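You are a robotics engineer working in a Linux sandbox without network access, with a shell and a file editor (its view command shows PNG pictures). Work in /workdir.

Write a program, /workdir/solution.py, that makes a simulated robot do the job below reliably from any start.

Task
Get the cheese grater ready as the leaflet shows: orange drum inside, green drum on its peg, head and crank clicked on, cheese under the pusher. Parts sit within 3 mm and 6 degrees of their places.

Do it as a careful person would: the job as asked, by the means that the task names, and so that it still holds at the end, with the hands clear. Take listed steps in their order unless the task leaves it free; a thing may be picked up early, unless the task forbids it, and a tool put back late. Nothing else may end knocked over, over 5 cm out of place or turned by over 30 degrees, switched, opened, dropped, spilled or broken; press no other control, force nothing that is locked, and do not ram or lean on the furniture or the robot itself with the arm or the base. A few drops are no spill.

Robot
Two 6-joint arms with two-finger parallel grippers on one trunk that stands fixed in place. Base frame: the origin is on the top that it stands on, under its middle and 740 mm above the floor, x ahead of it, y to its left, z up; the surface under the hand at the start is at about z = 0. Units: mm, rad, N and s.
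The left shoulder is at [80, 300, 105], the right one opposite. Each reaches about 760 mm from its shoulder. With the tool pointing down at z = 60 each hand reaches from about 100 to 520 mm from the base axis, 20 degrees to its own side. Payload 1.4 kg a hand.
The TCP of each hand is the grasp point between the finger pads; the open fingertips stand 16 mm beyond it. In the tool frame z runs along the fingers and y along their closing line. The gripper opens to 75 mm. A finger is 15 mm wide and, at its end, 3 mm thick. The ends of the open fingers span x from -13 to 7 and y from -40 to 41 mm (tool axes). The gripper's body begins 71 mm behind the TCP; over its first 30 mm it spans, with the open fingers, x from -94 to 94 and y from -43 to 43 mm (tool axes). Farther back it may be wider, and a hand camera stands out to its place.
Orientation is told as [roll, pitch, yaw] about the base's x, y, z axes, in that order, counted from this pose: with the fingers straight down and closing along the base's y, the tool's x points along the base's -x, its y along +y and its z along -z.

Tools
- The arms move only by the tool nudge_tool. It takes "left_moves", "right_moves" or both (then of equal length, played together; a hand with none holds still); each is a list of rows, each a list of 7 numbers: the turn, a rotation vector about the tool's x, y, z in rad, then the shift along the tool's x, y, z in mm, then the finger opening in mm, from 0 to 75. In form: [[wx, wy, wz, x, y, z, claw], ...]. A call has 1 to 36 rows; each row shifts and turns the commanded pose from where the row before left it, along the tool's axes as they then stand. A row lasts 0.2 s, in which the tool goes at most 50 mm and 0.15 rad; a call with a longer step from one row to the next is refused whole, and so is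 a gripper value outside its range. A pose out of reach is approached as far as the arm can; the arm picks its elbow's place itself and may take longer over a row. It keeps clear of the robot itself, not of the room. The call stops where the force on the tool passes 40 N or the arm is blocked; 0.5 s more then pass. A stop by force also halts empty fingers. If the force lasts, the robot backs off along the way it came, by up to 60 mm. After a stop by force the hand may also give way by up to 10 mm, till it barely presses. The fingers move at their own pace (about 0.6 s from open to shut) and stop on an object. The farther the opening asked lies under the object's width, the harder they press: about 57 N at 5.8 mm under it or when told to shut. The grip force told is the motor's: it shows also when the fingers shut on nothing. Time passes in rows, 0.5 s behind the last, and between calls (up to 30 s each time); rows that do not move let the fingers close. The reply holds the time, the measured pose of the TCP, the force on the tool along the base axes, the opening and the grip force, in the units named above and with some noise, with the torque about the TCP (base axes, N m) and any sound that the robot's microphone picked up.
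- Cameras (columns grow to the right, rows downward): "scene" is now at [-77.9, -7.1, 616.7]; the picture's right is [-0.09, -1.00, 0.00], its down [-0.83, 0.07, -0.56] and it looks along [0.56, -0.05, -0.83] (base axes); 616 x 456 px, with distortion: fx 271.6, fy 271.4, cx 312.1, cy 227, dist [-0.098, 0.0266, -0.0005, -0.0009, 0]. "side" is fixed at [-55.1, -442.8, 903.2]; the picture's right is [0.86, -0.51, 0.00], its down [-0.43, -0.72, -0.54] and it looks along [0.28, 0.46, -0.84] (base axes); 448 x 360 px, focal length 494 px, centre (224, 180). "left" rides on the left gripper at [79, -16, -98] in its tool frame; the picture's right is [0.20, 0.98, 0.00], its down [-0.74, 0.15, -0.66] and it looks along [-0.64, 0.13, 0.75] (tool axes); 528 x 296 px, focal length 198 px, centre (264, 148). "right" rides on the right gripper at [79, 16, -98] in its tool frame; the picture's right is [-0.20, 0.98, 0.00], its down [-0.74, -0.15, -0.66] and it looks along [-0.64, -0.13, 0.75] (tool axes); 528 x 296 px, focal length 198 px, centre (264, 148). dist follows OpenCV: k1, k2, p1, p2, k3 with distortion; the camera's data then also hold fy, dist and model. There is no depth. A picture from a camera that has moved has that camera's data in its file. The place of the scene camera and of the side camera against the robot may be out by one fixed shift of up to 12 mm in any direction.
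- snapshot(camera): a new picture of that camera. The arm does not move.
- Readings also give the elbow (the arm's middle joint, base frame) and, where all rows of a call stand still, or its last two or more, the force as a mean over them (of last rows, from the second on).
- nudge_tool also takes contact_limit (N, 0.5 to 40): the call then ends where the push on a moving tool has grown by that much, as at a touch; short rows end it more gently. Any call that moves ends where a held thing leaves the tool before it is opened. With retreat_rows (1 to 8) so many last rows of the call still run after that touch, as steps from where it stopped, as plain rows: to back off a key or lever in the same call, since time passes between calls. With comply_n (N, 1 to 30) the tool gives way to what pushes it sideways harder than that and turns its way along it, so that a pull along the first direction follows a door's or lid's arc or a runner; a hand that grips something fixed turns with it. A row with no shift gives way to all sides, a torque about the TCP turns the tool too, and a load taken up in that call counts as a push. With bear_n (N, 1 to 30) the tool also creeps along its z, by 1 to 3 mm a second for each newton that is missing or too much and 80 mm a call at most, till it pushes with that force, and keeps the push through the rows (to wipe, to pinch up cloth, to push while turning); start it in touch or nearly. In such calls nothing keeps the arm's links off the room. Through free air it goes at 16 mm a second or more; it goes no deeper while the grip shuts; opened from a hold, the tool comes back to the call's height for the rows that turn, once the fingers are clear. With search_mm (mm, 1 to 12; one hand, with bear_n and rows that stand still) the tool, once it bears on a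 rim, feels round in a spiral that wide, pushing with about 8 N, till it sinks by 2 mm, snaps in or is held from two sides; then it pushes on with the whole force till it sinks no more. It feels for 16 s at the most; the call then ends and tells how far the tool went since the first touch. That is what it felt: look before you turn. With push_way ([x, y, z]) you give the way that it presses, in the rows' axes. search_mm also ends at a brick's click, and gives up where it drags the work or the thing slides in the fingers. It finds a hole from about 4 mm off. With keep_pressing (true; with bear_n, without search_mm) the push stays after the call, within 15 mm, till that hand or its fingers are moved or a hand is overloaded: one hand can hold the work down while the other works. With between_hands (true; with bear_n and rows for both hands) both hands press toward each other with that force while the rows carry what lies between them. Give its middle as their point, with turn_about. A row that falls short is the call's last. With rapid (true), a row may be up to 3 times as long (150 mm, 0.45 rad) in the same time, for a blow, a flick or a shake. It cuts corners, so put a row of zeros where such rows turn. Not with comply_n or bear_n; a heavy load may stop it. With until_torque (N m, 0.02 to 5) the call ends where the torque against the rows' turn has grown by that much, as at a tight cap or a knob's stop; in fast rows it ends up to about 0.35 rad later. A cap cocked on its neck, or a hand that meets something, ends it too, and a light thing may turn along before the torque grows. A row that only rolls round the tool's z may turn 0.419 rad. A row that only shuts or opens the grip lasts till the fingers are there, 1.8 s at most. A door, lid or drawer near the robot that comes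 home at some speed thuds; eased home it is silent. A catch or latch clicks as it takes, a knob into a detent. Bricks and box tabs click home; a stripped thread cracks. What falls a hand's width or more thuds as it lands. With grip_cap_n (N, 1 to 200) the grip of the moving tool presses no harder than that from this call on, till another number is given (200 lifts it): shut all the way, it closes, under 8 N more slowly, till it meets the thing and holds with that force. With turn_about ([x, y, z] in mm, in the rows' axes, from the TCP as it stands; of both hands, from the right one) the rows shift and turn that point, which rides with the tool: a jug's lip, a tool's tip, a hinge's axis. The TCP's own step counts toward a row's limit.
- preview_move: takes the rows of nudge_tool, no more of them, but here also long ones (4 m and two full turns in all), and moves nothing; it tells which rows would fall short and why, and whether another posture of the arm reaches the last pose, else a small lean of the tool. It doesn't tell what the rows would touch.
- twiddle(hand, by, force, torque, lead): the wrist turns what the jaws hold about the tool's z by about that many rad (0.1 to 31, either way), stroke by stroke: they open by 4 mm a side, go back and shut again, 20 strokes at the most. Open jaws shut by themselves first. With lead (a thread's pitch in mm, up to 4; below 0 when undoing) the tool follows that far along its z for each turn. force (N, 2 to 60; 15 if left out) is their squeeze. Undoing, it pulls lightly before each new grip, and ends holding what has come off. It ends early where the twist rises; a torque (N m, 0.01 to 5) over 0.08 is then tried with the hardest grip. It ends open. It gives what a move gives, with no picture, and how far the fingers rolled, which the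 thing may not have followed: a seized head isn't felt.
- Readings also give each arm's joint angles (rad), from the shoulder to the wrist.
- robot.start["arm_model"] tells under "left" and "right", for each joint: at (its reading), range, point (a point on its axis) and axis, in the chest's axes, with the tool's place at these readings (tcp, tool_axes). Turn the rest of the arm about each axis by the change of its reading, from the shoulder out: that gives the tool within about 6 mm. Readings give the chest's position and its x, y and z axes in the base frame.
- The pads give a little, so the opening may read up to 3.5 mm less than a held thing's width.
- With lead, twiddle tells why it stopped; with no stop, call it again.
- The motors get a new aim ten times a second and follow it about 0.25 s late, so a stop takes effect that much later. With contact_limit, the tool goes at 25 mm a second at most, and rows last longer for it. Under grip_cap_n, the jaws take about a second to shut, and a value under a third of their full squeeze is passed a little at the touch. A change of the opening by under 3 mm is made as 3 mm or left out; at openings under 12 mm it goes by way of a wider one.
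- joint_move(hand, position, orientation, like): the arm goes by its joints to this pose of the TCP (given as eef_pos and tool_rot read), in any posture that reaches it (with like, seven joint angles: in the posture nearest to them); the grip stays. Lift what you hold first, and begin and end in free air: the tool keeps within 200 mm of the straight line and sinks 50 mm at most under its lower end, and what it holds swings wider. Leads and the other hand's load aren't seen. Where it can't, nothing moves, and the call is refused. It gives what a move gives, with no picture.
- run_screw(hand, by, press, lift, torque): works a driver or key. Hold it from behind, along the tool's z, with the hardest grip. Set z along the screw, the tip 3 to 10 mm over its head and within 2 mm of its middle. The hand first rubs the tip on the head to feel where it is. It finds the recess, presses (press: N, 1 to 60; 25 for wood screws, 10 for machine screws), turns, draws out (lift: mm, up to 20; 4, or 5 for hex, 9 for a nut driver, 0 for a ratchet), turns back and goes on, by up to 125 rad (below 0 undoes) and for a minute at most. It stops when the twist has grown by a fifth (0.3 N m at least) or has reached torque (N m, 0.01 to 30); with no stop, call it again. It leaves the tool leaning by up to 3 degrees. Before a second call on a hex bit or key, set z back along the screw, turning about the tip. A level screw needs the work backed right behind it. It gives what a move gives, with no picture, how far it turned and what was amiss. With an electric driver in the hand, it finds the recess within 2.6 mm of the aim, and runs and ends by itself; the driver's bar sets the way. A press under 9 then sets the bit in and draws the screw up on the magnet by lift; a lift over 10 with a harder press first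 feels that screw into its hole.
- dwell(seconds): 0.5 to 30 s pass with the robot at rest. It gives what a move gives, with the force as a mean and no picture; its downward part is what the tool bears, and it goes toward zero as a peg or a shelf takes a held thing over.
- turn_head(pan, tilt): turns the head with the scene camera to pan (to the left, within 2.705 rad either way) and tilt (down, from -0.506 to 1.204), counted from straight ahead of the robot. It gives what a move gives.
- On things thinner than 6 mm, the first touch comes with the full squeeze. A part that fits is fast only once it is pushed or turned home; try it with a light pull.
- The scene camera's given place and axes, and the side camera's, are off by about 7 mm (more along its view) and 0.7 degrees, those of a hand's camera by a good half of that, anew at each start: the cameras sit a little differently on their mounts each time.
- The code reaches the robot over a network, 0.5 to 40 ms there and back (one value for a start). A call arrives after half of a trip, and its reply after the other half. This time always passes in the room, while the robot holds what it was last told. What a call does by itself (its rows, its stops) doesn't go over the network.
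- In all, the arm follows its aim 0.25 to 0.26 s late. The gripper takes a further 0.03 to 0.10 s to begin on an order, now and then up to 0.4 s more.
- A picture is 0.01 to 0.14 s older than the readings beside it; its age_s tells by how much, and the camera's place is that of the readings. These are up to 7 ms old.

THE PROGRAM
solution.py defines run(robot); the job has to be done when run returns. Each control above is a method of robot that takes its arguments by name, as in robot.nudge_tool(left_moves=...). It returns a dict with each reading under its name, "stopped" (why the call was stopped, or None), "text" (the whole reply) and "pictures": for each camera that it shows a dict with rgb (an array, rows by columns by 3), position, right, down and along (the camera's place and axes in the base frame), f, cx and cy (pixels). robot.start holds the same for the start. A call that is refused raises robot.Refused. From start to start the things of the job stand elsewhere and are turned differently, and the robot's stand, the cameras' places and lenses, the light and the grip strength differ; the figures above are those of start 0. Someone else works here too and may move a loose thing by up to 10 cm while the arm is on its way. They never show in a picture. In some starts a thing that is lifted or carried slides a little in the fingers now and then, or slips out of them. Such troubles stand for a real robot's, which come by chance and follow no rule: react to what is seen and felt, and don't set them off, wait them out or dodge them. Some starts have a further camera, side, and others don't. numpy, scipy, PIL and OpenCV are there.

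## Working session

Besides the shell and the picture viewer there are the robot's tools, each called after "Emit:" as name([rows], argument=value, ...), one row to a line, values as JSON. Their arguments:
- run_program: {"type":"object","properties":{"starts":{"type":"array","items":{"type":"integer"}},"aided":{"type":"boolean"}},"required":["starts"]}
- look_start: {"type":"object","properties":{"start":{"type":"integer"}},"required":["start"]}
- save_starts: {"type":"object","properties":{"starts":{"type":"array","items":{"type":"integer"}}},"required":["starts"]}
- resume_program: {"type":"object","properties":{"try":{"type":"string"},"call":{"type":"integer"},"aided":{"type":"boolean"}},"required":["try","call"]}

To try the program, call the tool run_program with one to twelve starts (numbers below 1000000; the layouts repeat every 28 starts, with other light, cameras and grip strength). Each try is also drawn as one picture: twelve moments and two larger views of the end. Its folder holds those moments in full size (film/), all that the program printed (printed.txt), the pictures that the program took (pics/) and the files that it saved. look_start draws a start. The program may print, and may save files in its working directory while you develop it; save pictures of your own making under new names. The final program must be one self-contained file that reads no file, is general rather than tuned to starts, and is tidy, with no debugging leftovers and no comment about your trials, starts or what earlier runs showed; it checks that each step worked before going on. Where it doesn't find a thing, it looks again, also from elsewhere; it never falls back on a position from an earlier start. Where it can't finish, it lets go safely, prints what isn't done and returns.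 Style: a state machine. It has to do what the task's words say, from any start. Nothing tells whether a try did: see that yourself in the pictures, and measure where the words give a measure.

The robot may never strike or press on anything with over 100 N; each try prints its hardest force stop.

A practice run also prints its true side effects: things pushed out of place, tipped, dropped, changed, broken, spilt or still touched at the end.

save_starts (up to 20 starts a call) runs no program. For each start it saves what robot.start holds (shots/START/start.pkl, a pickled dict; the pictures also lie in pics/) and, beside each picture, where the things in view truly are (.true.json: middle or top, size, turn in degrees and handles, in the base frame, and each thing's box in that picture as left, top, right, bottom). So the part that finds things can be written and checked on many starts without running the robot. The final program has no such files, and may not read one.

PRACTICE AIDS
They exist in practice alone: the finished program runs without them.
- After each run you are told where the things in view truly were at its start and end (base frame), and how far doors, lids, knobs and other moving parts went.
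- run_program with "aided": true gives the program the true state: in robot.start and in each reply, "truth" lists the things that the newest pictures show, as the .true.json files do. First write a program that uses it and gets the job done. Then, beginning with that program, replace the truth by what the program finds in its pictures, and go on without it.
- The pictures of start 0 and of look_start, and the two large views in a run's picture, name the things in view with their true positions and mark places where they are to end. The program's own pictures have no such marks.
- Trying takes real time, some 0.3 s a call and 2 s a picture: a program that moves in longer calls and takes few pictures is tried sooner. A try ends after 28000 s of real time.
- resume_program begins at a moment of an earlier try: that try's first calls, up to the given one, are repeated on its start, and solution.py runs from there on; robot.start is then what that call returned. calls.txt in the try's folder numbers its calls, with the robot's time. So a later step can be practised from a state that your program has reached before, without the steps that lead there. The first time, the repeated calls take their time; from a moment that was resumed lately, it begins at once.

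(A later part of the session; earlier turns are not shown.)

```bash
cd /workdir && sed -n 165,215p p/20_shapes.py; cat p/40_pictures.py p/45_world.py
```

```text
ARM_FOOT = Prism(88, 218, 0, 65)


def hand_balls(hand, opening):
    """Balls (x, y, z, radius) that cover the gripper and its camera, in the tool's frame, for one or many openings."""
    camera = ball_row((0, 0, -128, 18), (*apply(CAMERA[hand], (0, 0, -10)), 21), 4)
    balls = np.vstack([FINGER_BALLS, FINGER_BALLS * (1, -1, 1, 1), PALM_BALLS, camera])
    sides = np.repeat([0.5, -0.5, 0], [len(FINGER_BALLS), len(FINGER_BALLS), len(PALM_BALLS) + len(camera)])
    return balls + np.multiply.outer(opening, np.outer(sides, (0, 1, 0, 0)))


def robot_balls(hand, q, in_tool):
    """Centres and radii of the balls that cover an arm; those of the upper arm come first, those in the tool last."""
    frames = link_frames(hand, q)
    groups = {**ARM_BALLS, 5: in_tool}
    return (np.concatenate([apply(frames[link], balls[..., :3]) for link, balls in groups.items()], axis=-2),
            np.concatenate([balls[(0,) * (balls.ndim - 2)][:, 3] for balls in groups.values()]))


# ---------------------------------------------------------------- the grater's parts

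Grip = namedtuple("Grip", "pose width opening cost")


def grips(point, closing, width, tilts, way=-Z, pad=6.0, gap=11.0, cost=0.0):
    """Tool poses that pinch a part at a point: coming along `way`, tilted about the closing line, either way round."""
    found = []
    for y in (unit(closing), -unit(closing)):
        T = shift(point)
        T[:3, :3] = np.column_stack([unit(cross(y, way)), y, cross(unit(cross(y, way)), y)])
        found += [Grip(T @ turn("y", tilt * DEG) @ shift(0, 0, -pad), width, min(OPEN, width + 2 * gap),
                       cost + 0.4 * min(1, (tilt / 90) ** 2)) for tilt in tilts]
    return found


class Shape:
    """A part as cameras and planner know it: its twins (turns that leave it the same), rests and grips."""

    def __init__(self, mesh, prisms, twins=SAME[None], rests=(SAME,), holds=(), weight=0.0, solid=None, squeeze=200):
        self.mesh, self.solid, self.prisms, self.twins, self.weight = mesh, solid or mesh, prisms, twins, weight
        self.squeeze = squeeze
        self.round = len(twins) > 4 and np.allclose(twins[:, 2, 2], 1)
        self.rests = [self.laid(R) for R in rests]
        self.points = self.spread(np.vstack([mesh.vertices, mesh.surface_samples(300)[0]]), 48)
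        self.grips = []
        for grip in filter(self.fits, holds):
            if all(abs(twins @ grip.pose - other.pose).max((1, 2)).min() > 0.01 for other in self.grips):
                self.grips.append(grip)

    def laid(self, R):
        """The part turned by R, its middle over the origin and its lowest point on z = 0."""
# ---------------------------------------------------------------- pictures

# For each colour: the mean and the spread of its red-green and green-blue shares.
HUES = np.array([(.43, .045, .15, .04), (-.13, .24, .08, .09), (.28, .18, .07, .05), (.17, .24, .05, .06), (.03, .04, .035, .035),
                 (.07, .08, .06, .05), (.085, .09, .04, .035), (.08, .09, .04, .035), (.03, .04, .035, .035),
                 (.02, .01, .05, .04)], np.float32)
GLARING_YELLOW = np.array((.06, .19, .045, .035), np.float32)


def chroma(rgb):
    return (rgb[..., :2] - rgb[..., 1:]) / (rgb[..., :1] + rgb[..., 1:2] + rgb[..., 2:] + 15)


def likeness(shares, hue):
    gap = (shares - hue[..., :2]) / hue[..., 2:]
    return np.exp(-0.5 * (gap[..., 0] ** 2 + gap[..., 1] ** 2))


def balancing_gains(rgb):
    """Gains for a camera's three channels that give the wood in its picture the usual hue."""
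    rgb = np.float32(rgb).reshape(-1, 3)
    wood = rgb[(likeness(chroma(rgb), HUES[WOOD]) > 0.35) & (rgb.sum(1) > 150)]
    if len(wood) < len(rgb) / 20:
        return np.ones(3, np.float32)
    return np.float32((0.427, 0.334, 0.239) / np.median(wood / wood.sum(1, keepdims=True), axis=0))


class Picture:
    """An undistorted, colour-balanced picture, with the camera's pose as read and the arms' postures at the time."""

    def __init__(self, camera, data, gains, postures):
        self.camera, self.postures, self.f = camera, postures, data["f"]
        self.centre = np.array([data["cx"], data["cy"]]) - 0.5
        self.lens = np.array([[self.f, 0, self.centre[0]], [0, self.f, self.centre[1]], [0, 0, 1]])
        self.rgb = np.float32(data["rgb"]) * gains
        if "dist" in data:
            bent = self.lens + np.diag([0, data["fy"] - self.f, 0])
            self.rgb = cv2.undistort(self.rgb, bent, np.array(data["dist"], float), None, self.lens)
        self.size = np.array(self.rgb.shape[1::-1])
        self.given = shift(data["position"])
        self.given[:3, :3] = Rotation.from_matrix(np.column_stack([data["right"], data["down"], data["along"]])).as_matrix()
        if camera in HANDS:
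            postures[camera] = postures[camera]._replace(q=inverse(camera, self.given @ inv(CAMERA[camera])))
        self.robot_depth, self.marked_from = None, SAME

    def pixels(self, points):
        return points[..., :2] / np.maximum(points[..., 2:], 1) * self.f + self.centre

    def paint(self, canvas, mesh, T, value, faces=True):
        """Fills the silhouette of a mesh whose pose in the camera's frame is T."""
        corners = apply(T, mesh.vertices)[mesh.faces[mesh.facing(inv(T)[:3, 3]) & faces]]
        for triangle in np.int32(self.pixels(corners[corners[..., 2].max(1) > 10]).round()):
            cv2.fillConvexPoly(canvas, triangle, value)

    def mark_robot(self, balls, radii, tool):
        """Notes for each pixel the depth from which the robot blocks the view; all is given in the camera's frame."""
        depth = np.full(self.rgb.shape[:2], 1e4, np.float32)
        across = unit(cross(balls, Y))
        rims = circle(1, 0, 12)[:, :2] @ np.stack([across, cross(across, unit(balls))], 1) * radii[:, None, None]
        rims = np.int32(self.pixels(balls[:, None] + rims))
        for k in np.argsort(-balls[:, 2]):
            if balls[k, 2] > radii[k] / 2:
                cv2.fillConvexPoly(depth, rims[k], balls[k, 2])
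        if self.camera in HANDS:
            self.paint(depth, gripper_mesh(self.postures[self.camera].width), tool, 140)
        self.robot_depth = cv2.erode(depth, np.ones((7, 7)))

    def shows(self, pixels, depth):
        u, v = np.clip(pixels.round(), 0, self.size - 1).astype(int).T
        return (depth > 10) & (pixels > 2).all(1) & (pixels < self.size - 3).all(1) & (depth < self.robot_depth[v, u])

    def colours_at(self, pixels):
        return cv2.remap(self.rgb, np.float32(pixels), None, cv2.INTER_LINEAR, borderMode=cv2.BORDER_REPLICATE)

    def colour_map(self, colour):
        """How much each pixel speaks for a colour. White and the board are told by their brightness too, and the leaflet
        by there being no wood to see where it stands."""
        shares, light = chroma(self.rgb), self.rgb.sum(-1)
        alike, wood = likeness(shares, HUES[colour]), likeness(shares, HUES[WOOD]) > 0.55
        if colour == YELLOW:
            alike = np.maximum(alike, likeness(shares, GLARING_YELLOW) * (light > 480))
        light /= np.percentile(np.r_[light[wood], 300], 90)
        special = {WHITE: np.clip(2 * alike ** 2 * np.clip(light / 0.3 - 1, 0, 1) - 0.2, 0, 1), WOOD: wood,
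                   BEECH: wood * np.clip((light - 0.75) / 0.4, -1, 1), PAPER: np.where(wood, -2, alike)}
        return np.float32(special.get(colour, np.clip(2 * alike - 0.2, 0, 1)))

    def find_edges(self, pixels, normals, colours, outline, reach):
        """How far along each outward normal the likeliest edge of that colour lies, and how clear it is (0 to 1)."""
        steps = np.arange(-reach - 3, reach + 4)
        line = pixels[:, None] + normals[:, None] * steps[:, None]
        profile = sum(self.colours_at(line + aside * normals[:, None, ::-1] * (1, -1)) for aside in (-1, 0, 1)) / 3
        shares, light = chroma(profile), np.log(profile.sum(-1) + 30)
        contrast = np.hypot(light[:, 4:-2] - light[:, 2:-4], 4 * norm(shares[:, 4:-2] - shares[:, 2:-4]))
        slope = norm(profile[:, 2:] - profile[:, :-2])
        alike = likeness(shares, HUES[colours, None])
        merit = contrast / (contrast + 0.25) * (slope[:, 2:-2] >= slope[:, 1:-3]) * (slope[:, 2:-2] > slope[:, 3:-1])
        merit *= (0.1 + np.sqrt(alike[:, 1:-5])) * np.where(outline[:, None], 1.2 - 0.7 * alike[:, 5:-1], 1)
        i, k = np.arange(len(pixels)), (merit * np.exp(-(steps[3:-3] / reach) ** 2)).argmax(1)
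        a, b, c = slope[i, k + 1], slope[i, k + 2], slope[i, k + 3]
        offset = steps[k + 3] + np.clip((a - c) / (2 * (a - 2 * b + c) - 1e-6), -0.5, 0.5)
        return offset, np.clip(2 * merit[i, k] - 0.1, 0, 1) * (contrast[i, k] > 0.08)


# ---------------------------------------------------------------- the estimate of where everything is

# What is unknown of each arm, six numbers apiece, with their spreads: the joints' zero points, their sag under torque,
# their play, what changes from posture to posture, and the poses of the arm's base and of its camera's mount.
ARM_ERRORS = {"zero": np.array([0.3, 0.3, 0.3, 2.6, 0.9, 2.4]) * DEG,
              "sag": np.array([0.02, 0.04, 0.04, 0.3, 0.3, 0.2]) * DEG,
              "play": np.full(6, 0.08 * DEG),
              "drift": np.array([0.08, 0.08, 0.08, 0.2, 0.2, 0.2]) * DEG,
              "base": np.array([0.25 * DEG, 0.3 * DEG, 0.1 * DEG, 10, 3.5, 2]),
              "mount": np.array([0.3 * DEG, 0.3 * DEG, 0.3 * DEG, 2.1, 2.1, 3.8])}
USUAL_ERRORS = {"sag": np.array([0, 0, 0, 0.2, 0.2, 0.2]) * DEG, "play": 0.13 * DEG, "base": (0, -0.85 * DEG, 0, 0, 0, 0)}
FIXED_CAMERA_ERRORS = np.array([0.6 * DEG, 0.6 * DEG, 0.6 * DEG, 7, 7, 9])
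EDGE_BIAS, SIZE_BIAS = spread(0.25 * DEG, 0.15), 0.8
CREEP, PLAY, JOLT = spread(0.1 * DEG, 0.1), spread(1.5 * DEG, 1.2), spread(4 * DEG, 4)
SLIP, SLIDE = np.array([0, 1.5 * DEG, 0, 1, 0, 1]), np.array([0.6 * DEG, 0.6 * DEG, 4 * DEG, 4, 4, 1.5])
SURE_FIT, FAIR_FIT, POOR_FIT = 0.78, 0.5, 0.38

Score = namedtuple("Score", "count share")
Thing = namedtuple("Thing", "mesh pose motion")
Match = namedtuple("Match", "weight pull count clear")


class World:
    """A Kalman filter over the errors of arms and cameras and over the parts' poses, fed with edges seen in pictures.

    A part's pose is kept against its parent: a hand, another part, or None for the table. A `motion` tells how a frame
    moves with each of the filter's numbers.
    """

    def __init__(self, fixed_cameras):
        spreads = {(hand, kind): value for hand in HANDS for kind, value in ARM_ERRORS.items()}
        spreads.update({camera: FIXED_CAMERA_ERRORS for camera in fixed_cameras}, **{name: np.zeros(6) for name in SHAPES})
        self.slots = {key: slice(6 * k, 6 * k + 6) for k, key in enumerate(spreads)}
        self.covariance = np.diag(np.concatenate(list(spreads.values())) ** 2)
        self.errors = np.zeros(len(self.covariance))
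        for hand in HANDS:
            for kind, value in USUAL_ERRORS.items():
                self.errors[self.slots[hand, kind]] = value
        self.accepted = self.errors.copy()
        self.local, self.lost, self.parent, self.postures, self.walls = {}, {}, {}, {}, np.full(2, np.inf)

    def error(self, *key):
        return self.errors[self.slots[key if len(key) > 1 else key[0]]]

    def motion(self, rows):
        motion = np.zeros((len(self.errors), 6))
        for key, value in rows.items():
            motion[self.slots[key]] = value
        return motion

    def base(self, hand):
        """What takes an arm's nominal frames to the true ones."""
        return about(BASE[hand][:3, 3], from_step(self.error(hand, "base")))

    def joint_errors(self, hand, posture):
        """How far the joints stand from their readings, and the share of each kind of error in that."""
        shares = {"zero": np.ones(6), "drift": np.ones(6), "sag": posture.torque,
                  "play": np.clip(posture.torque / 0.1 - posture.way, -1, 1)}
        return sum(share * self.error(hand, kind) for kind, share in shares.items()), shares

    def frame(self, key, postures):
        """Pose and motion of a hand's tool or of a part."""
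        if key is None:
            return SAME, self.motion({})
        if key in HANDS:
            off, shares = self.joint_errors(key, postures[key])
            q = postures[key].q + off
            axes = joint_twists(key, q)
            rows = {(key, kind): share[:, None] * axes for kind, share in shares.items()}
            return self.base(key) @ forward(key, q), self.motion({(key, "base"): twists(BASE[key]), **rows})
        above, motion = self.frame(self.parent[key], postures)
        centre = SHAPES[key].mesh.centre
        T = above @ self.local[key] @ about(centre, from_step(self.error(key)))
        return T, motion + self.motion({key: twists(T @ shift(centre))})

    def pose(self, key):
        return self.frame(key, self.postures)[0]

    def carrier(self, name):
        """The hand that carries a part, if any."""
        return self.carrier(self.parent[name]) if name in self.local else name

    def camera(self, picture):
        if picture.camera in HANDS:
            tool, motion = self.frame(picture.camera, picture.postures)
            key, mount = (picture.camera, "mount"), tool @ CAMERA[picture.camera]
        else:
            key, mount, motion = picture.camera, picture.given, 0
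        return mount @ from_step(self.error(key)), motion + self.motion({key: twists(mount)})

    def family(self, name):
        """A part and all that sit on it."""
        return [name] + [each for child in self.parent if self.parent[child] == name for each in self.family(child)]

    def put(self, name, T, doubt):
        """Sets a part, with what sat on it, on the table anew, forgetting all that was known of its pose."""
        slot = self.slots[name]
        self.local.update({each: self.lost.pop(each) for each in self.family(name) if each in self.lost})
        self.local[name], self.parent[name] = T, None
        self.errors[slot] = self.accepted[slot] = self.covariance[slot] = self.covariance[:, slot] = 0
        self.loosen(name, doubt)

    def forget(self, name):
        """Takes a part and what sits on it out of the world, noting where it was."""
        if name in self.local:
            self.attach(name, None)
            self.lost.update({each: self.local.pop(each) for each in self.family(name)})

    def loosen(self, key, doubt, axes=None):
        """Adds doubt to six of the numbers. That of a part may be given along other axes than its own."""
        ways = np.diag(doubt)
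        if axes is not None:
            ways = ways @ twists(axes) @ inv(twists(self.pose(key) @ shift(SHAPES[key].mesh.centre)))
        self.covariance[self.slots[key], self.slots[key]] += ways.T @ ways

    def shake(self, name, doubt, slip):
        """Allows for a part having moved and, if it is held, having slid and swivelled between the fingers."""
        self.loosen(name, doubt)
        if self.parent[name] in HANDS:
            self.loosen(name, slip * SLIP, self.pose(self.parent[name]))

    def jolt(self, name):
        """Allows for a part having been knocked. One that lies on the table by itself then slides along it."""
        if self.parent[name] or name in self.parent.values():
            self.shake(name, JOLT, 4)
        else:
            self.loosen(name, SLIDE, shift(apply(self.pose(name), SHAPES[name].mesh.centre)))
        if self.carrier(name):
            self.loosen((self.carrier(name), "drift"), 3 * ARM_ERRORS["drift"])

    def attach(self, name, parent):
        """Leaves a part where it is, but from now on it moves with another parent."""
        T, motion = self.frame(name, self.postures)
        above, carried = self.frame(parent, self.postures)
        slot, change = self.slots[name], np.eye(len(self.errors))
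        change[slot] = ((motion - carried) @ inv(motion[slot])).T
        self.local[name], self.parent[name] = inv(above) @ T, parent
        self.errors[slot] = self.accepted[slot] = 0
        self.covariance = change @ self.covariance @ change.T

    def guide(self, name):
        """Takes in that a part which has slid well into its seat is held in line by it, but for some play."""
        seat = SEATS[name]
        (T, motion), (host, carried) = self.frame(name, self.postures), self.frame(seat.host, self.postures)
        tip = SHAPES[name].twin_near(T, host @ seat.pose) @ shift(seat.tip)
        off, across = to_step(inv(host @ seat.pose @ shift(seat.tip)) @ tip), [0, 1, 3, 4]
        if seat.push and abs(off[5]) < seat.depth - 8 and norm(off[:2]) < 0.25 and norm(off[3:5]) < 12:
            slopes = ((motion - carried) @ inv(twists(tip)))[:, across]
            gain = self.covariance @ slopes @ inv(slopes.T @ self.covariance @ slopes + np.diag(PLAY[across] ** 2))
            self.accepted = self.errors - gain @ off[across]
            self.errors, self.covariance = self.accepted.copy(), self.covariance - gain @ slopes.T @ self.covariance

    def follow(self, postures):
        """Takes note that the arms have moved."""
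        for hand, old in self.postures.items():
            slot, kept = self.slots[hand, "drift"], math.exp(-norm(postures[hand].q - old.q) / 0.4)
            self.errors[slot] = self.accepted[slot] = self.errors[slot] * kept
            self.covariance[slot] *= kept
            self.covariance[:, slot] *= kept
            self.loosen((hand, "drift"), ARM_ERRORS["drift"] * math.sqrt(1 - kept ** 2))
            self.loosen((hand, "drift"), ARM_ERRORS["sag"] * (postures[hand].torque - old.torque) * kept)
        self.postures = postures

    def mark_robot(self, picture):
        to_camera, balls, radii = inv(self.camera(picture)[0]), [], []
        if norm(to_step(to_camera @ picture.marked_from) / spread(0.005, 2)) < 1:
            return
        picture.marked_from = inv(to_camera)
        for hand, posture in picture.postures.items():
            in_tool = PALM_BALLS[:0] if hand == picture.camera else hand_balls(hand, posture.width)
            centres, sizes = robot_balls(hand, posture.q + self.joint_errors(hand, posture)[0], in_tool)
            balls.append(apply(to_camera @ self.base(hand), centres))
            radii.append(sizes)
        tool = self.frame(picture.camera if picture.camera in HANDS else None, picture.postures)[0]
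        picture.mark_robot(np.vstack([*balls, apply(to_camera, TRUNK_BALLS[:, :3])]),
                           np.concatenate([*radii, TRUNK_BALLS[:, 3]]), to_camera @ tool)

    def things(self, picture):
        things = {name: Thing(SHAPES[name].mesh, *self.frame(name, picture.postures)) for name in self.local}
        things.update({hand: Thing(gripper_mesh(picture.postures[hand].width), *self.frame(hand, picture.postures))
                       for hand in HANDS})
        return things

    def visible_edges(self, picture, names):
        """For each named thing in view, the edge samples that nothing hides."""
        self.mark_robot(picture)
        camera, things, found = self.camera(picture)[0], self.things(picture), {}
        for name in names:
            mesh, T = things[name].mesh, inv(camera) @ things[name].pose
            if apply(T, mesh.centre)[2] < -mesh.radius:
                continue
            points, ways, faces, outline = mesh.edge_samples(inv(T)[:3, 3], (3 if mesh.radius < 200 else 6) / picture.f)
            seen = apply(T, points)
            keep = picture.shows(picture.pixels(seen), seen[:, 2] - (25 if name in HANDS else 0))
            if name in HANDS:
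                keep &= outline & (points[:, 2] > -50)
            for other in things.values():
                if keep.any():
                    back = inv(other.pose) @ camera
                    keep[keep] = ~other.mesh.hides(back[:3, 3], apply(back, seen[keep]))
            if keep.sum() >= 8:
                found[name] = points[keep], ways[keep], mesh.colours[faces[keep]], outline[keep]
        return found

    def match(self, picture, camera, name, edges, narrowing):
        """Looks for a thing's edges near where they should be: what that says of the filter's numbers."""
        points, ways, colours, outline = edges
        pose, motion = self.frame(name, picture.postures)
        middle = points.mean(0)
        motion = (motion - camera[1]) @ inv(twists(pose @ shift(middle)))
        T = inv(camera[0]) @ pose
        seen = apply(T, points)
        pixels, depth = picture.pixels(seen), np.maximum(seen[:, 2:], 10)
        normals = unit(picture.pixels(apply(T, points + 0.1 * ways)) - pixels)[:, ::-1] * (-1, 1)
        slopes = np.c_[normals, -(normals * seen[:, :2] / depth).sum(1)] * picture.f / depth @ T[:3, :3]
        slopes = np.c_[cross(points - middle, slopes), slopes]
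        unsure = math.sqrt((slopes @ (motion.T @ self.covariance @ motion) * slopes).sum(1).mean() + 0.1)
        reach = max(3, round(min(3 * unsure, 30) * narrowing))
        offsets, clear = picture.find_edges(pixels, normals, colours, outline, reach)
        if name not in HANDS:
            clear *= picture.shows(pixels + normals * offsets[:, None], depth[:, 0])
        scale = reach / 4
        weights = clear / (scale ** 2 + offsets ** 2) / 4
        weight = slopes.T @ (slopes * weights[:, None])
        ranging = np.r_[0, 0, 0, seen.mean(0) @ T[:3, :3]] * SIZE_BIAS / norm(pixels.std(0))
        bias = np.diag(EDGE_BIAS * max(1, depth.mean() / 130)) ** 2 + np.outer(ranging, ranging)
        trust = motion @ inv(np.eye(6) + weight @ bias)
        return Match(trust @ weight @ motion.T, trust @ (slopes.T @ (weights * offsets)), len(points),
                     (np.minimum(2 * clear, 1) * (abs(offsets) < 1.3)).sum())

    def fit(self, pictures, names, rounds=7, first=1.0):
        """Moves the estimate till the named things' edges lie on those in the pictures.

        Returns the weight of that evidence, and for each thing its count of edge samples and the share that was found.
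        """
        for k in range(rounds):
            if k % 3 == 0:
                views = [self.visible_edges(picture, names) for picture in pictures]
            weight, pull, tally = np.zeros_like(self.covariance), 0, {name: np.zeros(2) for name in names}
            for picture, view in zip(pictures, views):
                camera = self.camera(picture)
                for name, edges in view.items():
                    match = self.match(picture, camera, name, edges, first * (0.1 / first) ** (k / (rounds - 2)))
                    weight, pull = weight + match.weight, pull + match.pull
                    tally[name] += match.count, match.clear
            pull = pull + weight @ (self.errors - self.accepted)
            self.errors = self.accepted + self.covariance @ np.linalg.solve(np.eye(len(pull)) + weight @ self.covariance, pull)
        return weight, {name: Score(count, clear / (count + 5)) for name, (count, clear) in tally.items()}

    def accept(self, weight):
        """Keeps the last fit."""
        covariance = self.covariance @ inv(np.eye(len(weight)) + weight @ self.covariance)
        self.covariance, self.accepted = (covariance + covariance.T) / 2, self.errors.copy()

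    def reject(self):
        self.errors = self.accepted.copy()

    def update(self, pictures, watched):
        """Takes in new pictures, allowing for a jolt to the watched parts and to those that they sit on.

        Returns each thing's count and share of edges.
        """
        names = [*HANDS, *(name for name in self.local if name != "leaflet")]
        watched = [name for name in self.local if set(self.family(name)) & set(watched)]
        for name in self.local.keys() - SCENERY:
            self.shake(name, CREEP, 0.3)
        trial = deepcopy(self)
        for name in watched:
            trial.jolt(name)
        for name in filter(self.local.__contains__, SEATS):
            if SEATS[name].host in self.local:
                self.guide(name)
                trial.guide(name)
        scores = self.fit(pictures, names)[1]
        for name, score in trial.fit(pictures, names, 9)[1].items() if watched else ():
            if name in watched and score.share > scores[name].share + 0.8 / math.sqrt(score.count + 1):
                self.jolt(name)
                self.errors[self.slots[name]], scores[name] = trial.error(name), score
        self.accept(self.fit(pictures, [name for name in names if scores[name].share > POOR_FIT], 4, first=0.2)[0])
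        return scores
```

```bash
cd /workdir && cat p/60_space.py p/65_plans.py
```

```text
# ---------------------------------------------------------------- free space and routes

MIRROR = {hand: np.array([s, 1, 1, 1, s, s]) for hand, s in SIDE.items()}
PARKED = np.array([-0.1, -0.67, 1.7, 1.42, 0.12, -0.82])
OVERVIEWS = np.array([(0.14, 0.3, 1.28, 1.42, -0.6, 1.9), (-1.04, -0.3, 1.69, 1.42, -0.21, 0.91),
                      (-1.18, -0.33, 1.67, 1.42, 0.63, -1.89), (-0.43, -0.18, 0.99, 1.33, -0.14, -1.65),
                      (-0.42, 0.33, 0.81, 1.09, -0.5, -1.9), (-0.38, -0.7, 2.02, 1.42, 0.66, -1.9), PARKED])
TALLEST_PART, NEAREST_WALLS, LEAST_WRIST_REACH = 160.0, np.array([660.0, 430]), 40.0
JOINT_LEVERS = np.array([400, 450, 400, 220, 170, 90])


def ball_gaps(points, balls):
    """Distance from each point to the nearest of some balls."""
    points, centres = np.float32(points), np.float32(balls[..., :3])
    squares = norm(points)[..., None] ** 2 + norm(centres)[..., None, :] ** 2 - 2 * points @ np.swapaxes(centres, -1, -2)
    return (np.sqrt(np.maximum(squares, 0)) - np.float32(balls[..., None, :, 3])).min(-1)


def part_balls(name, T):
    return np.c_[apply(T, SHAPES[name].points), np.full(len(SHAPES[name].points), 2)]


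class Space:
    """One arm's true kinematics and all that is in its way; `other` is the posture of the other arm, if not the present."""

    def __init__(self, world, hand, other=None):
        self.hand, self.base, self.zero = hand, world.base(hand), world.joint_errors(hand, world.postures[hand])[0]
        self.things = {name: world.pose(name) for name in world.local if world.carrier(name) != hand}
        self.floor, self.walls = (0, world.walls - 12) if self.things else (TALLEST_PART, NEAREST_WALLS)
        self.load = np.vstack([np.zeros((0, 4)), *[part_balls(name, inv(world.pose(hand)) @ world.pose(name))
                                                   for name in world.local if world.carrier(name) == hand]])
        self.balls = TRUNK_BALLS
        self.avoid_other(world, world.postures[OTHER[hand]].q if other is None else other)

    def avoid_other(self, world, q):
        hand = OTHER[self.hand]
        centres, radii = robot_balls(hand, q + world.error(hand, "zero"), hand_balls(hand, world.postures[hand].width))
        self.balls = np.vstack([self.balls, np.c_[apply(world.base(hand), centres), radii]])

    def but(self, **things):
        """The same space with some things elsewhere, or gone where the pose is None."""
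        space = copy(self)
        space.things = {name: T for name, T in {**self.things, **things}.items() if T is not None}
        return space

    def joints(self, tools):
        return inverse(self.hand, inv(self.base) @ tools) - self.zero

    def joints_leaning(self, tools):
        """Joint angles for tool poses, with the tool leaning outward a little where the wrist cannot bend far enough."""
        q = self.joints(tools)
        pivot = shift(tools[..., :3, 3]) @ turn("z", q[..., 0])
        return self.joints(pivot @ turn("y", np.clip(1.6 * (JOINT_HIGH[3] - 0.045 - q[..., 3]), -0.2, 0)) @ inv(pivot) @ tools)

    def tool(self, q):
        return self.base @ forward(self.hand, q + self.zero)

    def gaps(self, points, radii, close=()):
        """Room around balls. Things that may come close, and the table with its board, seem several times as far."""
        flat, radii = points.reshape(-1, 3), np.broadcast_to(radii, points.shape[:-1]).ravel()
        gaps = np.minimum((flat[:, 2] - self.floor - radii) * (4 if "board" in close else 1), (self.walls - flat[:, :2]).min(1) - radii)
        for name, T in self.things.items():
            shape = SHAPES[name]
            near = np.flatnonzero((abs(apply(inv(T), flat) - shape.mesh.centre) - shape.mesh.half).max(1) - radii < 60)
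            gaps[near] = np.minimum(gaps[near], (shape.distance(T, flat[near]) - radii[near]) * (4 if name in close else 1))
        return gaps.reshape(points.shape[:-1])

    def clearance(self, q, opening, close=(), loaded=False):
        """Least room around the arm for each row of joint angles."""
        in_tool = hand_balls(self.hand, opening)
        centres, radii = robot_balls(self.hand, q + self.zero, np.vstack([in_tool, self.load]) if loaded else in_tool)
        centres = apply(self.base, centres)
        upper, tool = len(ARM_BALLS[1]), sum(map(len, ARM_BALLS.values()))
        own = np.dstack([centres[:, :upper + 3], np.broadcast_to(radii[:upper + 3], (len(q), upper + 3))])
        wrist = link_frames(self.hand, q * (0, 1, 1, 1, 1, 1))[4][:, 0, 3] - BASE[self.hand][0, 3]
        as_read = apply(forward(self.hand, q), in_tool[..., :3])
        as_read[..., 1] = abs(as_read[..., 1])
        return np.min([wrist - LEAST_WRIST_REACH, self.gaps(centres[:, upper - 2:], radii[upper - 2:], close).min(1),
                       (ball_gaps(centres[:, upper - 1:], self.balls) - radii[upper - 1:]).min(1),
                       (ball_gaps(centres[:, tool:], own) - radii[tool:]).min(1),
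                       (ARM_FOOT.distance(BASE["left"], as_read).T - in_tool[..., 3]).min(1)], axis=0)

    def route(self, start, goal, opening):
        """Corners of a way for the arm and its load that keeps well clear of things, except where its ends do not."""
        rng, ends = np.random.default_rng(0), np.array([start, goal])
        room_at_ends = self.clearance(ends, opening, loaded=True)

        def toll(a, b):
            q = np.linspace(a, b, int(joint_distance(a, b) / 12) + 3)
            room = self.clearance(q, opening, loaded=True)
            needed = (room_at_ends - 2 + margin / 150 * joint_distance(q[:, None], ends)).min(1)
            return np.inf if (room < np.minimum(needed, margin)).any() else np.maximum(50 - room, 0).sum() * 0.8

        def scatter(count, width):
            nodes = start + rng.uniform(-0.2, 1.2, (count, 1)).clip(0, 1) * (goal - start)
            nodes += rng.uniform(0.1, 1, (count, 1)) * rng.normal((0, -0.35, -0.25, 0, 0, 0), width / JOINT_LEVERS, (count, 6))
            return np.clip(nodes, JOINT_LOW + 0.06, JOINT_HIGH - 0.06)

        raised = self.joints_leaning(np.vstack([shift(0, 0, up) @ self.tool(ends) @ shift(0, 0, -back)
                                                for up, back in ((40, 0), (90, 0), (0, 50))]))
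        usual = np.vstack([np.clip(raised, JOINT_LOW + 0.04, JOINT_HIGH - 0.04), PARKED * MIRROR[self.hand], scatter(60, 90)])
        for margin, hard in ((20, False), (20, True), (10, True)):
            nodes = explore(ends, scatter(700, 300), toll) if hard else usual[self.clearance(usual, opening, loaded=True) > 12]
            corners = cheapest_way(np.vstack([ends, *nodes]), toll)
            if corners is not None:
                return corners
        raise NoWay(f"no free way for the {self.hand} arm")


def joint_distance(a, b):
    return norm((a - b) * JOINT_LEVERS)


def explore(ends, targets, toll):
    """Grows trees of free ways from both ends toward the targets; returns the nodes of the first two ways that meet."""
    def nearest(tree, q):
        return tree[joint_distance(np.array([way[-1] for way in tree]), q).argmin()]

    trees = [[[end]] for end in ends]
    for target in targets:
        trees.reverse()
        way = nearest(trees[0], target)
        node = way[-1] + (target - way[-1]) * 130 / max(130, joint_distance(target, way[-1]))
        if toll(way[-1], node) < np.inf:
            trees[0].append(way + [node])
            other = nearest(trees[1], node)
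            if toll(node, other[-1]) < np.inf:
                return [*way[1:], node, *other[1:]]
    return []


def cheapest_way(nodes, toll):
    """The nodes that lead from the first to the second. A leg's toll is asked only once the leg lies on the best way."""
    costs = joint_distance(nodes[:, None], nodes) + 120
    asked, best = np.zeros(costs.shape, bool), (np.inf, None)
    for attempt in range(250):
        total, before = dijkstra(costs, indices=0, return_predecessors=True)
        if total[1] >= best[0] or (attempt > 40 and best[1] is not None):
            break
        way = [1]
        while way[0] != 0:
            way.insert(0, before[way[0]])
        for a, b in zip(way, way[1:]):
            if not asked[a, b]:
                asked[a, b] = asked[b, a] = True
                costs[a, b] = costs[b, a] = costs[a, b] + toll(nodes[a], nodes[b])
        best = min(best, (costs[way[:-1], way[1:]].sum(), nodes[way[1:]]), key=lambda option: option[0])
    return best[1]


# ---------------------------------------------------------------- choosing hands, grips and resting places

STAND_OFF, LIFT, REGRASP_COST = 60.0, 45.0, 3.0
BACK = shift(0, 0, -STAND_OFF)

# One pick and place: the part's poses at both ends are the twins that go with the grip.
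Move = namedtuple("Move", "name hand grip source target seated cost")


def shortfall(value, least, ample):
    """0 from ample upward, rising to 1 at the least that will do, and endless below that."""
    return np.where(value < least, np.inf, np.clip((ample - value) / (ample - least), 0, 1) ** 2)


def place_of(world, name):
    return world.pose(SEATS[name].host) @ SEATS[name].pose


def final_place(name, site):
    """A part's pose in the finished grater, with the stand at a site."""
    return site if name == "stand" else final_place(SEATS[name].host, site) @ SEATS[name].pose


def lone_space(world, hand):
    """The space of an arm while the other one is parked."""
    return Space(world, hand, PARKED * MIRROR[OTHER[hand]])


def way_out(name, T):
    """The direction in which a part at pose T leaves its seat."""
    return (T @ inv(SEATS[name].pose))[:3, :3] @ SEATS[name].out


def grip_costs(space, name, poses, seated=False, push=0.0, thorough=True):
    """For each pose of a part and each grip, the cost of taking or leaving it there, and the twin that is best for that."""
    shape, seat = SHAPES[name], SEATS[name]
    tools = poses[:, None, None] @ shape.twins[:, None] @ np.array([grip.pose for grip in shape.grips])
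    costs = np.full(tools.shape[:3], np.inf)
    out = way_out(name, poses[0]) if seated else Z
    tools = shift(out * seat.short * seated) @ tools
    index = np.nonzero((tools[..., 2, 2] < 0.2) & (joint_room(space.joints(tools)) > 0.04))
    tools, openings = tools[index], np.array([grip.opening for grip in shape.grips])[index[2]]
    travel = seat.depth + seat.lead - seat.short if seated else LIFT
    q = space.joints(np.stack([tools, tools @ shift(0, 0, -STAND_OFF / 3), tools @ BACK,
                               shift(out * travel / 2) @ tools, shift(out * travel) @ tools]))
    cost = 3 * shortfall(joint_room(q).min(0), 0.04, 0.25) + 2 * shortfall(q[..., 2].min(0), 0, 1.0)
    cost += np.array([grip.cost for grip in shape.grips])[index[2]] + 0.15 * abs(q[0, :, 5])
    balls = hand_balls(space.hand, openings)
    cost += shortfall((apply(tools, balls[..., :3])[..., 2] - balls[..., 3]).min(1), 0, 1)
    fit = np.flatnonzero(cost < np.inf)
    if thorough and len(fit):
        space = space.but(**{name: shift(out * seat.short * seated) @ poses[0]})
        close, widths = ("board", name, seated and seat.host), np.array([grip.width for grip in shape.grips])[index[2]]
        room = np.min([space.but(**{name: None}).clearance(q[0, fit], widths[fit], SHAPES),
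                       *[space.clearance(each[fit], openings[fit], close) for each in q]], axis=0)
        cost[fit] += 8 * shortfall(room, 0, 28) + 20 * shortfall(room, 0, 6)
        for k in fit if push > 10 else ():
            tip = apply(poses[0], seat.tip)
            give = joint_torques(space.hand, q[0, k], -out * push, tip) / STIFFNESS
            cost[k] += 3 * shortfall(joint_room(q[0, k] + give), 0.02, 0.2) + 2 * norm(give)
            cost[k] += shortfall(-norm(cross(tools[k, :3, 3] - tip, out)), -25, -10)
    costs[index] = cost
    return costs.min(1), costs.argmin(1)


def footprint(name, T):
    """Discs (x, y, 0, radius) that cover the outline of a thing as seen from above."""
    corners = cv2.convexHull(np.float32(apply(T, SHAPES[name].solid.vertices)[:, :2]))[:, 0]
    outline = np.vstack([np.linspace(a, b, int(norm(b - a) / 15) + 2) for a, b in zip(corners, np.roll(corners, 1, axis=0))])
    middle = (corners.min(0) + corners.max(0)) / 2
    return np.vstack([np.c_[outline, np.zeros((len(outline), 2))], (*middle, 0, norm(outline - middle).min())])


def resting_places(space, name, track):
    """Poses in which a part could be put down, on the roomiest flat spots that the arms reach well.

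    They are clear of the stand's track and of the room that the hands need at its end.
    """
    shape, board = SHAPES[name], space.things["board"]
    keep_clear = [np.c_[apply(T, rectangle(110, 90, 0)), np.full(4, 62)] for T in track[::2]]
    keep_clear += [np.c_[apply(T, ball_row((-150, -35, 0), (130, -35, 0), 4)), np.full(4, 60)] for T in track[-1:]]
    spots = grid(np.arange(170, 531, 15), np.arange(-570, 481, 15), [0])
    edge = Prism.beyond(*(abs(apply(inv(board), spots)) - SHAPES["board"].mesh.half).T[:2])
    spots[:, 2] = BOARD_TOP * (edge < 0)
    others = space.but(**{name: None, "board": None})
    taken = np.vstack([footprint(other, T) for other, T in others.things.items()] + [TRUNK_BALLS, *keep_clear]) * (1, 1, 0, 1)
    room = np.minimum(ball_gaps(spots * (1, 1, 0), taken), (space.walls - 50 - spots[:, :2]).min(1))
    reach, places = np.array([norm(spots - base[:3, 3]) for base in BASE.values()]), []
    for rest in shape.rests:
        points = apply(rest, shape.mesh.vertices)
        radius, foot = norm(points[:, :2]).max(), norm(points[points[:, 2] < BOARD_TOP + 3, :2]).max()
        costs = shortfall(room - radius, 12, 100) + shortfall(abs(edge) - foot, 6, 50) / 5 + abs(reach - 370).min(0) / 300
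        costs += shortfall(-edge, -170, -90)
        turns = list(distinct(shape, all_round(12) @ rest, 5, 0.01))
        for k in range(10):
            best = (costs + (k % 2) * reach.max(0) / 200).argmin()
            if costs[best] < np.inf:
                places += [shift(spots[best]) @ T for T in turns]
                costs[norm(spots - spots[best]) < 70] = np.inf
    return np.array(places).reshape(-1, 4, 4)


def standing_out(world, name):
    """How far a part's leading point is aside of its way into the seat, and how far it still has to go."""
    place = place_of(world, name)
    offset, out = apply(SHAPES[name].twin_near(world.pose(name), place) - place, SEATS[name].tip), way_out(name, place)
    return offset - out * (offset @ out), offset @ out


def in_seat(world, name, margin=0.0):
    """Whether a part sticks in its seat, all the way or not, or stands within a margin before it."""
    if not world.local.keys() >= {name, SEATS[name].host}:
        return False
    (aside, out), angle = standing_out(world, name), SHAPES[name].mismatch(world.pose(name), place_of(world, name))[1]
    return norm(aside) < 9 + margin and abs(out) < SEATS[name].depth + 3 * margin and angle < 0.25


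def plan_move(world, name, shunned, track=()):
    """The first move of the cheapest chain that brings a part to its seat or, given the stand's track, out of the way."""
    shape, spaces, aside = SHAPES[name], [lone_space(world, hand) for hand in HANDS], len(track) > 0
    seat = final_place(name, track[-1]) if aside else place_of(world, name)
    poses = np.vstack([[shape.twin_near(world.pose(name), seat), seat], resting_places(spaces[0], name, track)])

    def rate(rows, **how):
        rated = [grip_costs(space, name, poses[rows], **how) for space in spaces]
        costs[rows], twins[rows] = (np.hstack(both) for both in zip(*rated))

    costs, twins = np.full((len(poses), 2 * len(shape.grips)), np.inf), np.zeros((len(poses), 2 * len(shape.grips)), int)
    rate([0], seated=in_seat(world, name))
    rate([1], seated=True, push=SEATS[name].push, thorough=not aside)
    for hand, grip in shunned:
        alike = [norm(to_step(inv(grip.pose) @ each.pose) / spread(0.3, 15)) < 1 for each in shape.grips]
        costs[0].reshape(2, -1)[HANDS.index(hand), alike] += 3
    if aside or (costs[0] + costs[1]).min() > costs[0].min() + costs[1].min() + REGRASP_COST:
        for rows in np.array_split(np.arange(2, len(poses)), 10):
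            rate(rows, thorough=False)
    goals, rated = np.where(np.arange(len(poses)) == 1, 0, np.inf), {0, 1}
    if aside:
        goals = np.r_[np.inf, np.inf, np.minimum((costs[2:] + costs[1]).min(1), 2 * REGRASP_COST)]
    while True:
        chain, total = cheapest_chain(costs, goals)
        if total == np.inf:
            raise NoWay(f"no way to grip and place the {name}")
        fresh = {row for _, row in chain} - rated
        if not fresh:
            break
        for row in fresh:
            rate([row])
        rated |= fresh
    column, row = chain[0]
    hand, grip = divmod(column, len(shape.grips))
    ends = [poses[end] @ shape.twins[twins[end, column]] for end in (0, row)]
    return Move(name, HANDS[hand], shape.grips[grip], *ends, row == 1, total)


def cheapest_chain(costs, goals):
    """Grips (columns) and poses (rows) that lead from the first row to a goal in at most three moves, and their cost."""
    layers = [goals]
    for _ in range(2):
        onward = (costs + (costs + layers[-1][:, None]).min(0)).min(1) + REGRASP_COST
        layers.append(np.minimum(goals, np.r_[np.inf, np.inf, onward[2:]]))
    chain, totals, row = [], [], 0
    for remaining in layers[::-1]:
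        options = costs[row] + costs + remaining[:, None]
        row, column = np.unravel_index(options.argmin(), options.shape)
        chain.append((column, row))
        totals.append(options.min())
        if goals[row] == remaining[row]:
            return chain, totals[0]


def hemmed_in(world, todo, site):
    """The parts that will be hard to grip once the grater has grown, at a site, up to their step."""
    spaces, built = [lone_space(world, hand) for hand in HANDS], {"stand": site}
    for name in todo:
        now, later = (min(grip_costs(space.but(**things), name, world.pose(name)[None])[0].min() for space in spaces)
                      for things in ({}, built))
        if later > now + REGRASP_COST and not in_seat(world, name):
            yield name
        built[name] = final_place(name, site)


def plan_or_make_room(world, name, shunned, track=()):
    """A move for a part or, where there is none, one that takes a loose neighbour away from it."""
    try:
        return plan_move(world, name, shunned[name], track)
    except NoWay:
        gaps = {other: SHAPES[name].distance(world.pose(name), part_balls(other, world.pose(other))[:, :3]).min()
                for other in SEATS if other != name and not in_seat(world, other)}
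        for other in sorted((other for other in gaps if gaps[other] < 120), key=gaps.get):
            with suppress(NoWay):
                return plan_move(world, other, shunned[other], [world.pose(name), *(track if len(track) else [world.pose("stand")])])
        raise


def plan_brace(world, name, hand):
    """A grip by which a hand can hold a seated part against a push."""
    shape, seat = SHAPES[name], place_of(world, name)
    (costs,), (twins,) = grip_costs(lone_space(world, hand), name, seat[None], seated=True, push=SEATS["crank"].push)
    if costs.min() == np.inf:
        raise NoWay(f"no way to hold the {name}")
    return Move(name, hand, shape.grips[costs.argmin()], *[seat @ shape.twins[twins[costs.argmin()]]] * 2, True, costs.min())


def plan_view(world, hand, point, along, busy):
    """Joint angles from which a free hand sees a point from the side, across the directions `along`, or None.

    `busy` lists the postures that the other arm will take meanwhile.
    """
    space, rng, n = Space(world, hand), np.random.default_rng(0), 6000
    for q in busy:
        space.avoid_other(world, q)
    cameras = np.tile(SAME, (n, 1, 1))
    cameras[:, :3, :3] = Rotation.random(n, rng).as_matrix()
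    cameras = shift(point) @ cameras @ shift(-rng.uniform((-0.25, -0.35, 1), (0.25, 0, 1), (n, 3)) * rng.uniform(150, 320, (n, 1)))
    q = space.joints(cameras @ inv(CAMERA[hand]))
    q, rays = q[joint_room(q) > 0.1], cameras[joint_room(q) > 0.1, :3, 3] - point
    sight = point + unit(rays)[:, None] * np.linspace(65, norm(rays), 10).T[..., None]
    blocked = np.minimum(space.gaps(sight, 0), ball_gaps(sight, space.balls)).min(1)
    costs = (norm(rays) / 200 + 1.5 * ((unit(rays) @ np.transpose(along)) ** 2).sum(1) + shortfall(blocked, 0, 30)
             + shortfall(space.clearance(q, OPEN), 22, 45) + shortfall(q[:, 2], 0.5, 1.0))
    return q[costs.argmin()] if np.isfinite(costs).any() else None


# ---------------------------------------------------------------- where the stand should be

StandPlan = namedtuple("StandPlan", "move track blockers")
BEST_SITE, SITE_LEEWAY, STAND_LIFT = np.array([310, 0, -103 * DEG]), np.array([80, 65, 12 * DEG]), 30.0


def site_cost(world, T):
    """How ill a pose of the stand suits the arms, which work on the head from both ends. It must be level on the board."""
    corners = apply(inv(world.pose("board")) @ T, rectangle(190, 170, 0))
    if (abs(corners[:, :2]) > SHAPES["board"].mesh.half[:2]).any() or abs(corners[:, 2] - BOARD_TOP).max() > 7:
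        return np.inf
    return norm((np.r_[T[:2, 3], heading(T)] - BEST_SITE) / SITE_LEEWAY) ** 2


def stand_tracks(world):
    """Ways over the table from where the stand is to sites that suit, each with the cost of its site."""
    now, t = world.pose("stand"), np.linspace(0, 1, 19)
    for x, y, yaw in BEST_SITE + SITE_LEEWAY * grid(np.linspace(-1, 0.8, 10), np.linspace(-1.2, 0.8, 6), (-0.7, 0, 0.7)):
        site = shift(x, y, BOARD_TOP) @ turn("z", yaw)
        cost = max(site_cost(world, shift(slip, 0, 0) @ site) for slip in (-12, 12))
        for early, late in ((0, 1), (0.5, 1), (0, 0.5)) if cost < 2.2 else ():
            turned, moved = np.interp(t, (early, late), (0, 1)), np.interp(t, (1 - late, 1 - early), (0, 1))
            places = np.c_[now[:2, 3] + np.outer(moved, site[:2, 3] - now[:2, 3]), np.full(len(t), BOARD_TOP)]
            yield cost, shift(places) @ turn("z", heading(now) + turned * wrap(yaw - heading(now)))


def plan_stand(world):
    """How to carry the stand to a good site, and which parts have to make way first."""
    shape, options = SHAPES["stand"], []
    loose = sorted((name for name in SEATS if not in_seat(world, name)), key=lambda name: -SHAPES[name].mesh.radius)
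    outlines = {name: footprint(name, world.pose(name)) for name in loose}
    outlines["fixed"] = np.vstack([TRUNK_BALLS[TRUNK_BALLS[:, 2] < 100], footprint("leaflet", world.pose("leaflet"))])
    for cost, track in stand_tracks(world):
        gaps = {name: np.array([shape.prisms[0].distance(T, balls[:, :3] * (1, 1, 0) + 20 * Z) - balls[:, 3] for T in track]).min(1)
                for name, balls in outlines.items()}
        blockers = [name for name, gap in gaps.items() if gap.min() < min(14, gap[0] - 1) or gap[-1] < 25]
        if "fixed" not in blockers:
            cramped = sum(shortfall(gap[1:].min(), -50, 60) for name, gap in gaps.items() if name not in blockers)
            options.append((cost + cramped + 2 * len(blockers), len(options), track, blockers))
    plans = []
    for cost, _, track, blockers in sorted(options)[:12]:
        for hand in HANDS:
            space = lone_space(world, hand).but(stand=None, **dict.fromkeys(blockers))
            for grip in shape.grips:
                ends = np.array([world.pose("stand"), track[-1]]) @ grip.pose
                q = np.vstack([space.joints(ends), space.joints(shift(0, 0, STAND_LIFT) @ track @ grip.pose),
                               space.joints_leaning(ends @ BACK)])
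                if joint_room(q).min() > 0.04:
                    total = (cost + grip.cost + 3 * shortfall(joint_room(q).min(), 0.04, 0.25)
                             + 4 * shortfall(space.clearance(q, OPEN).min(), 4, 28))
                    plans.append(StandPlan(Move("stand", hand, grip, world.pose("stand"), track[-1], False, total), track, blockers))
    if not any(plan.move.cost < np.inf for plan in plans):
        raise NoWay("no way to move the stand")
    return min(plans, key=lambda plan: plan.move.cost)
```

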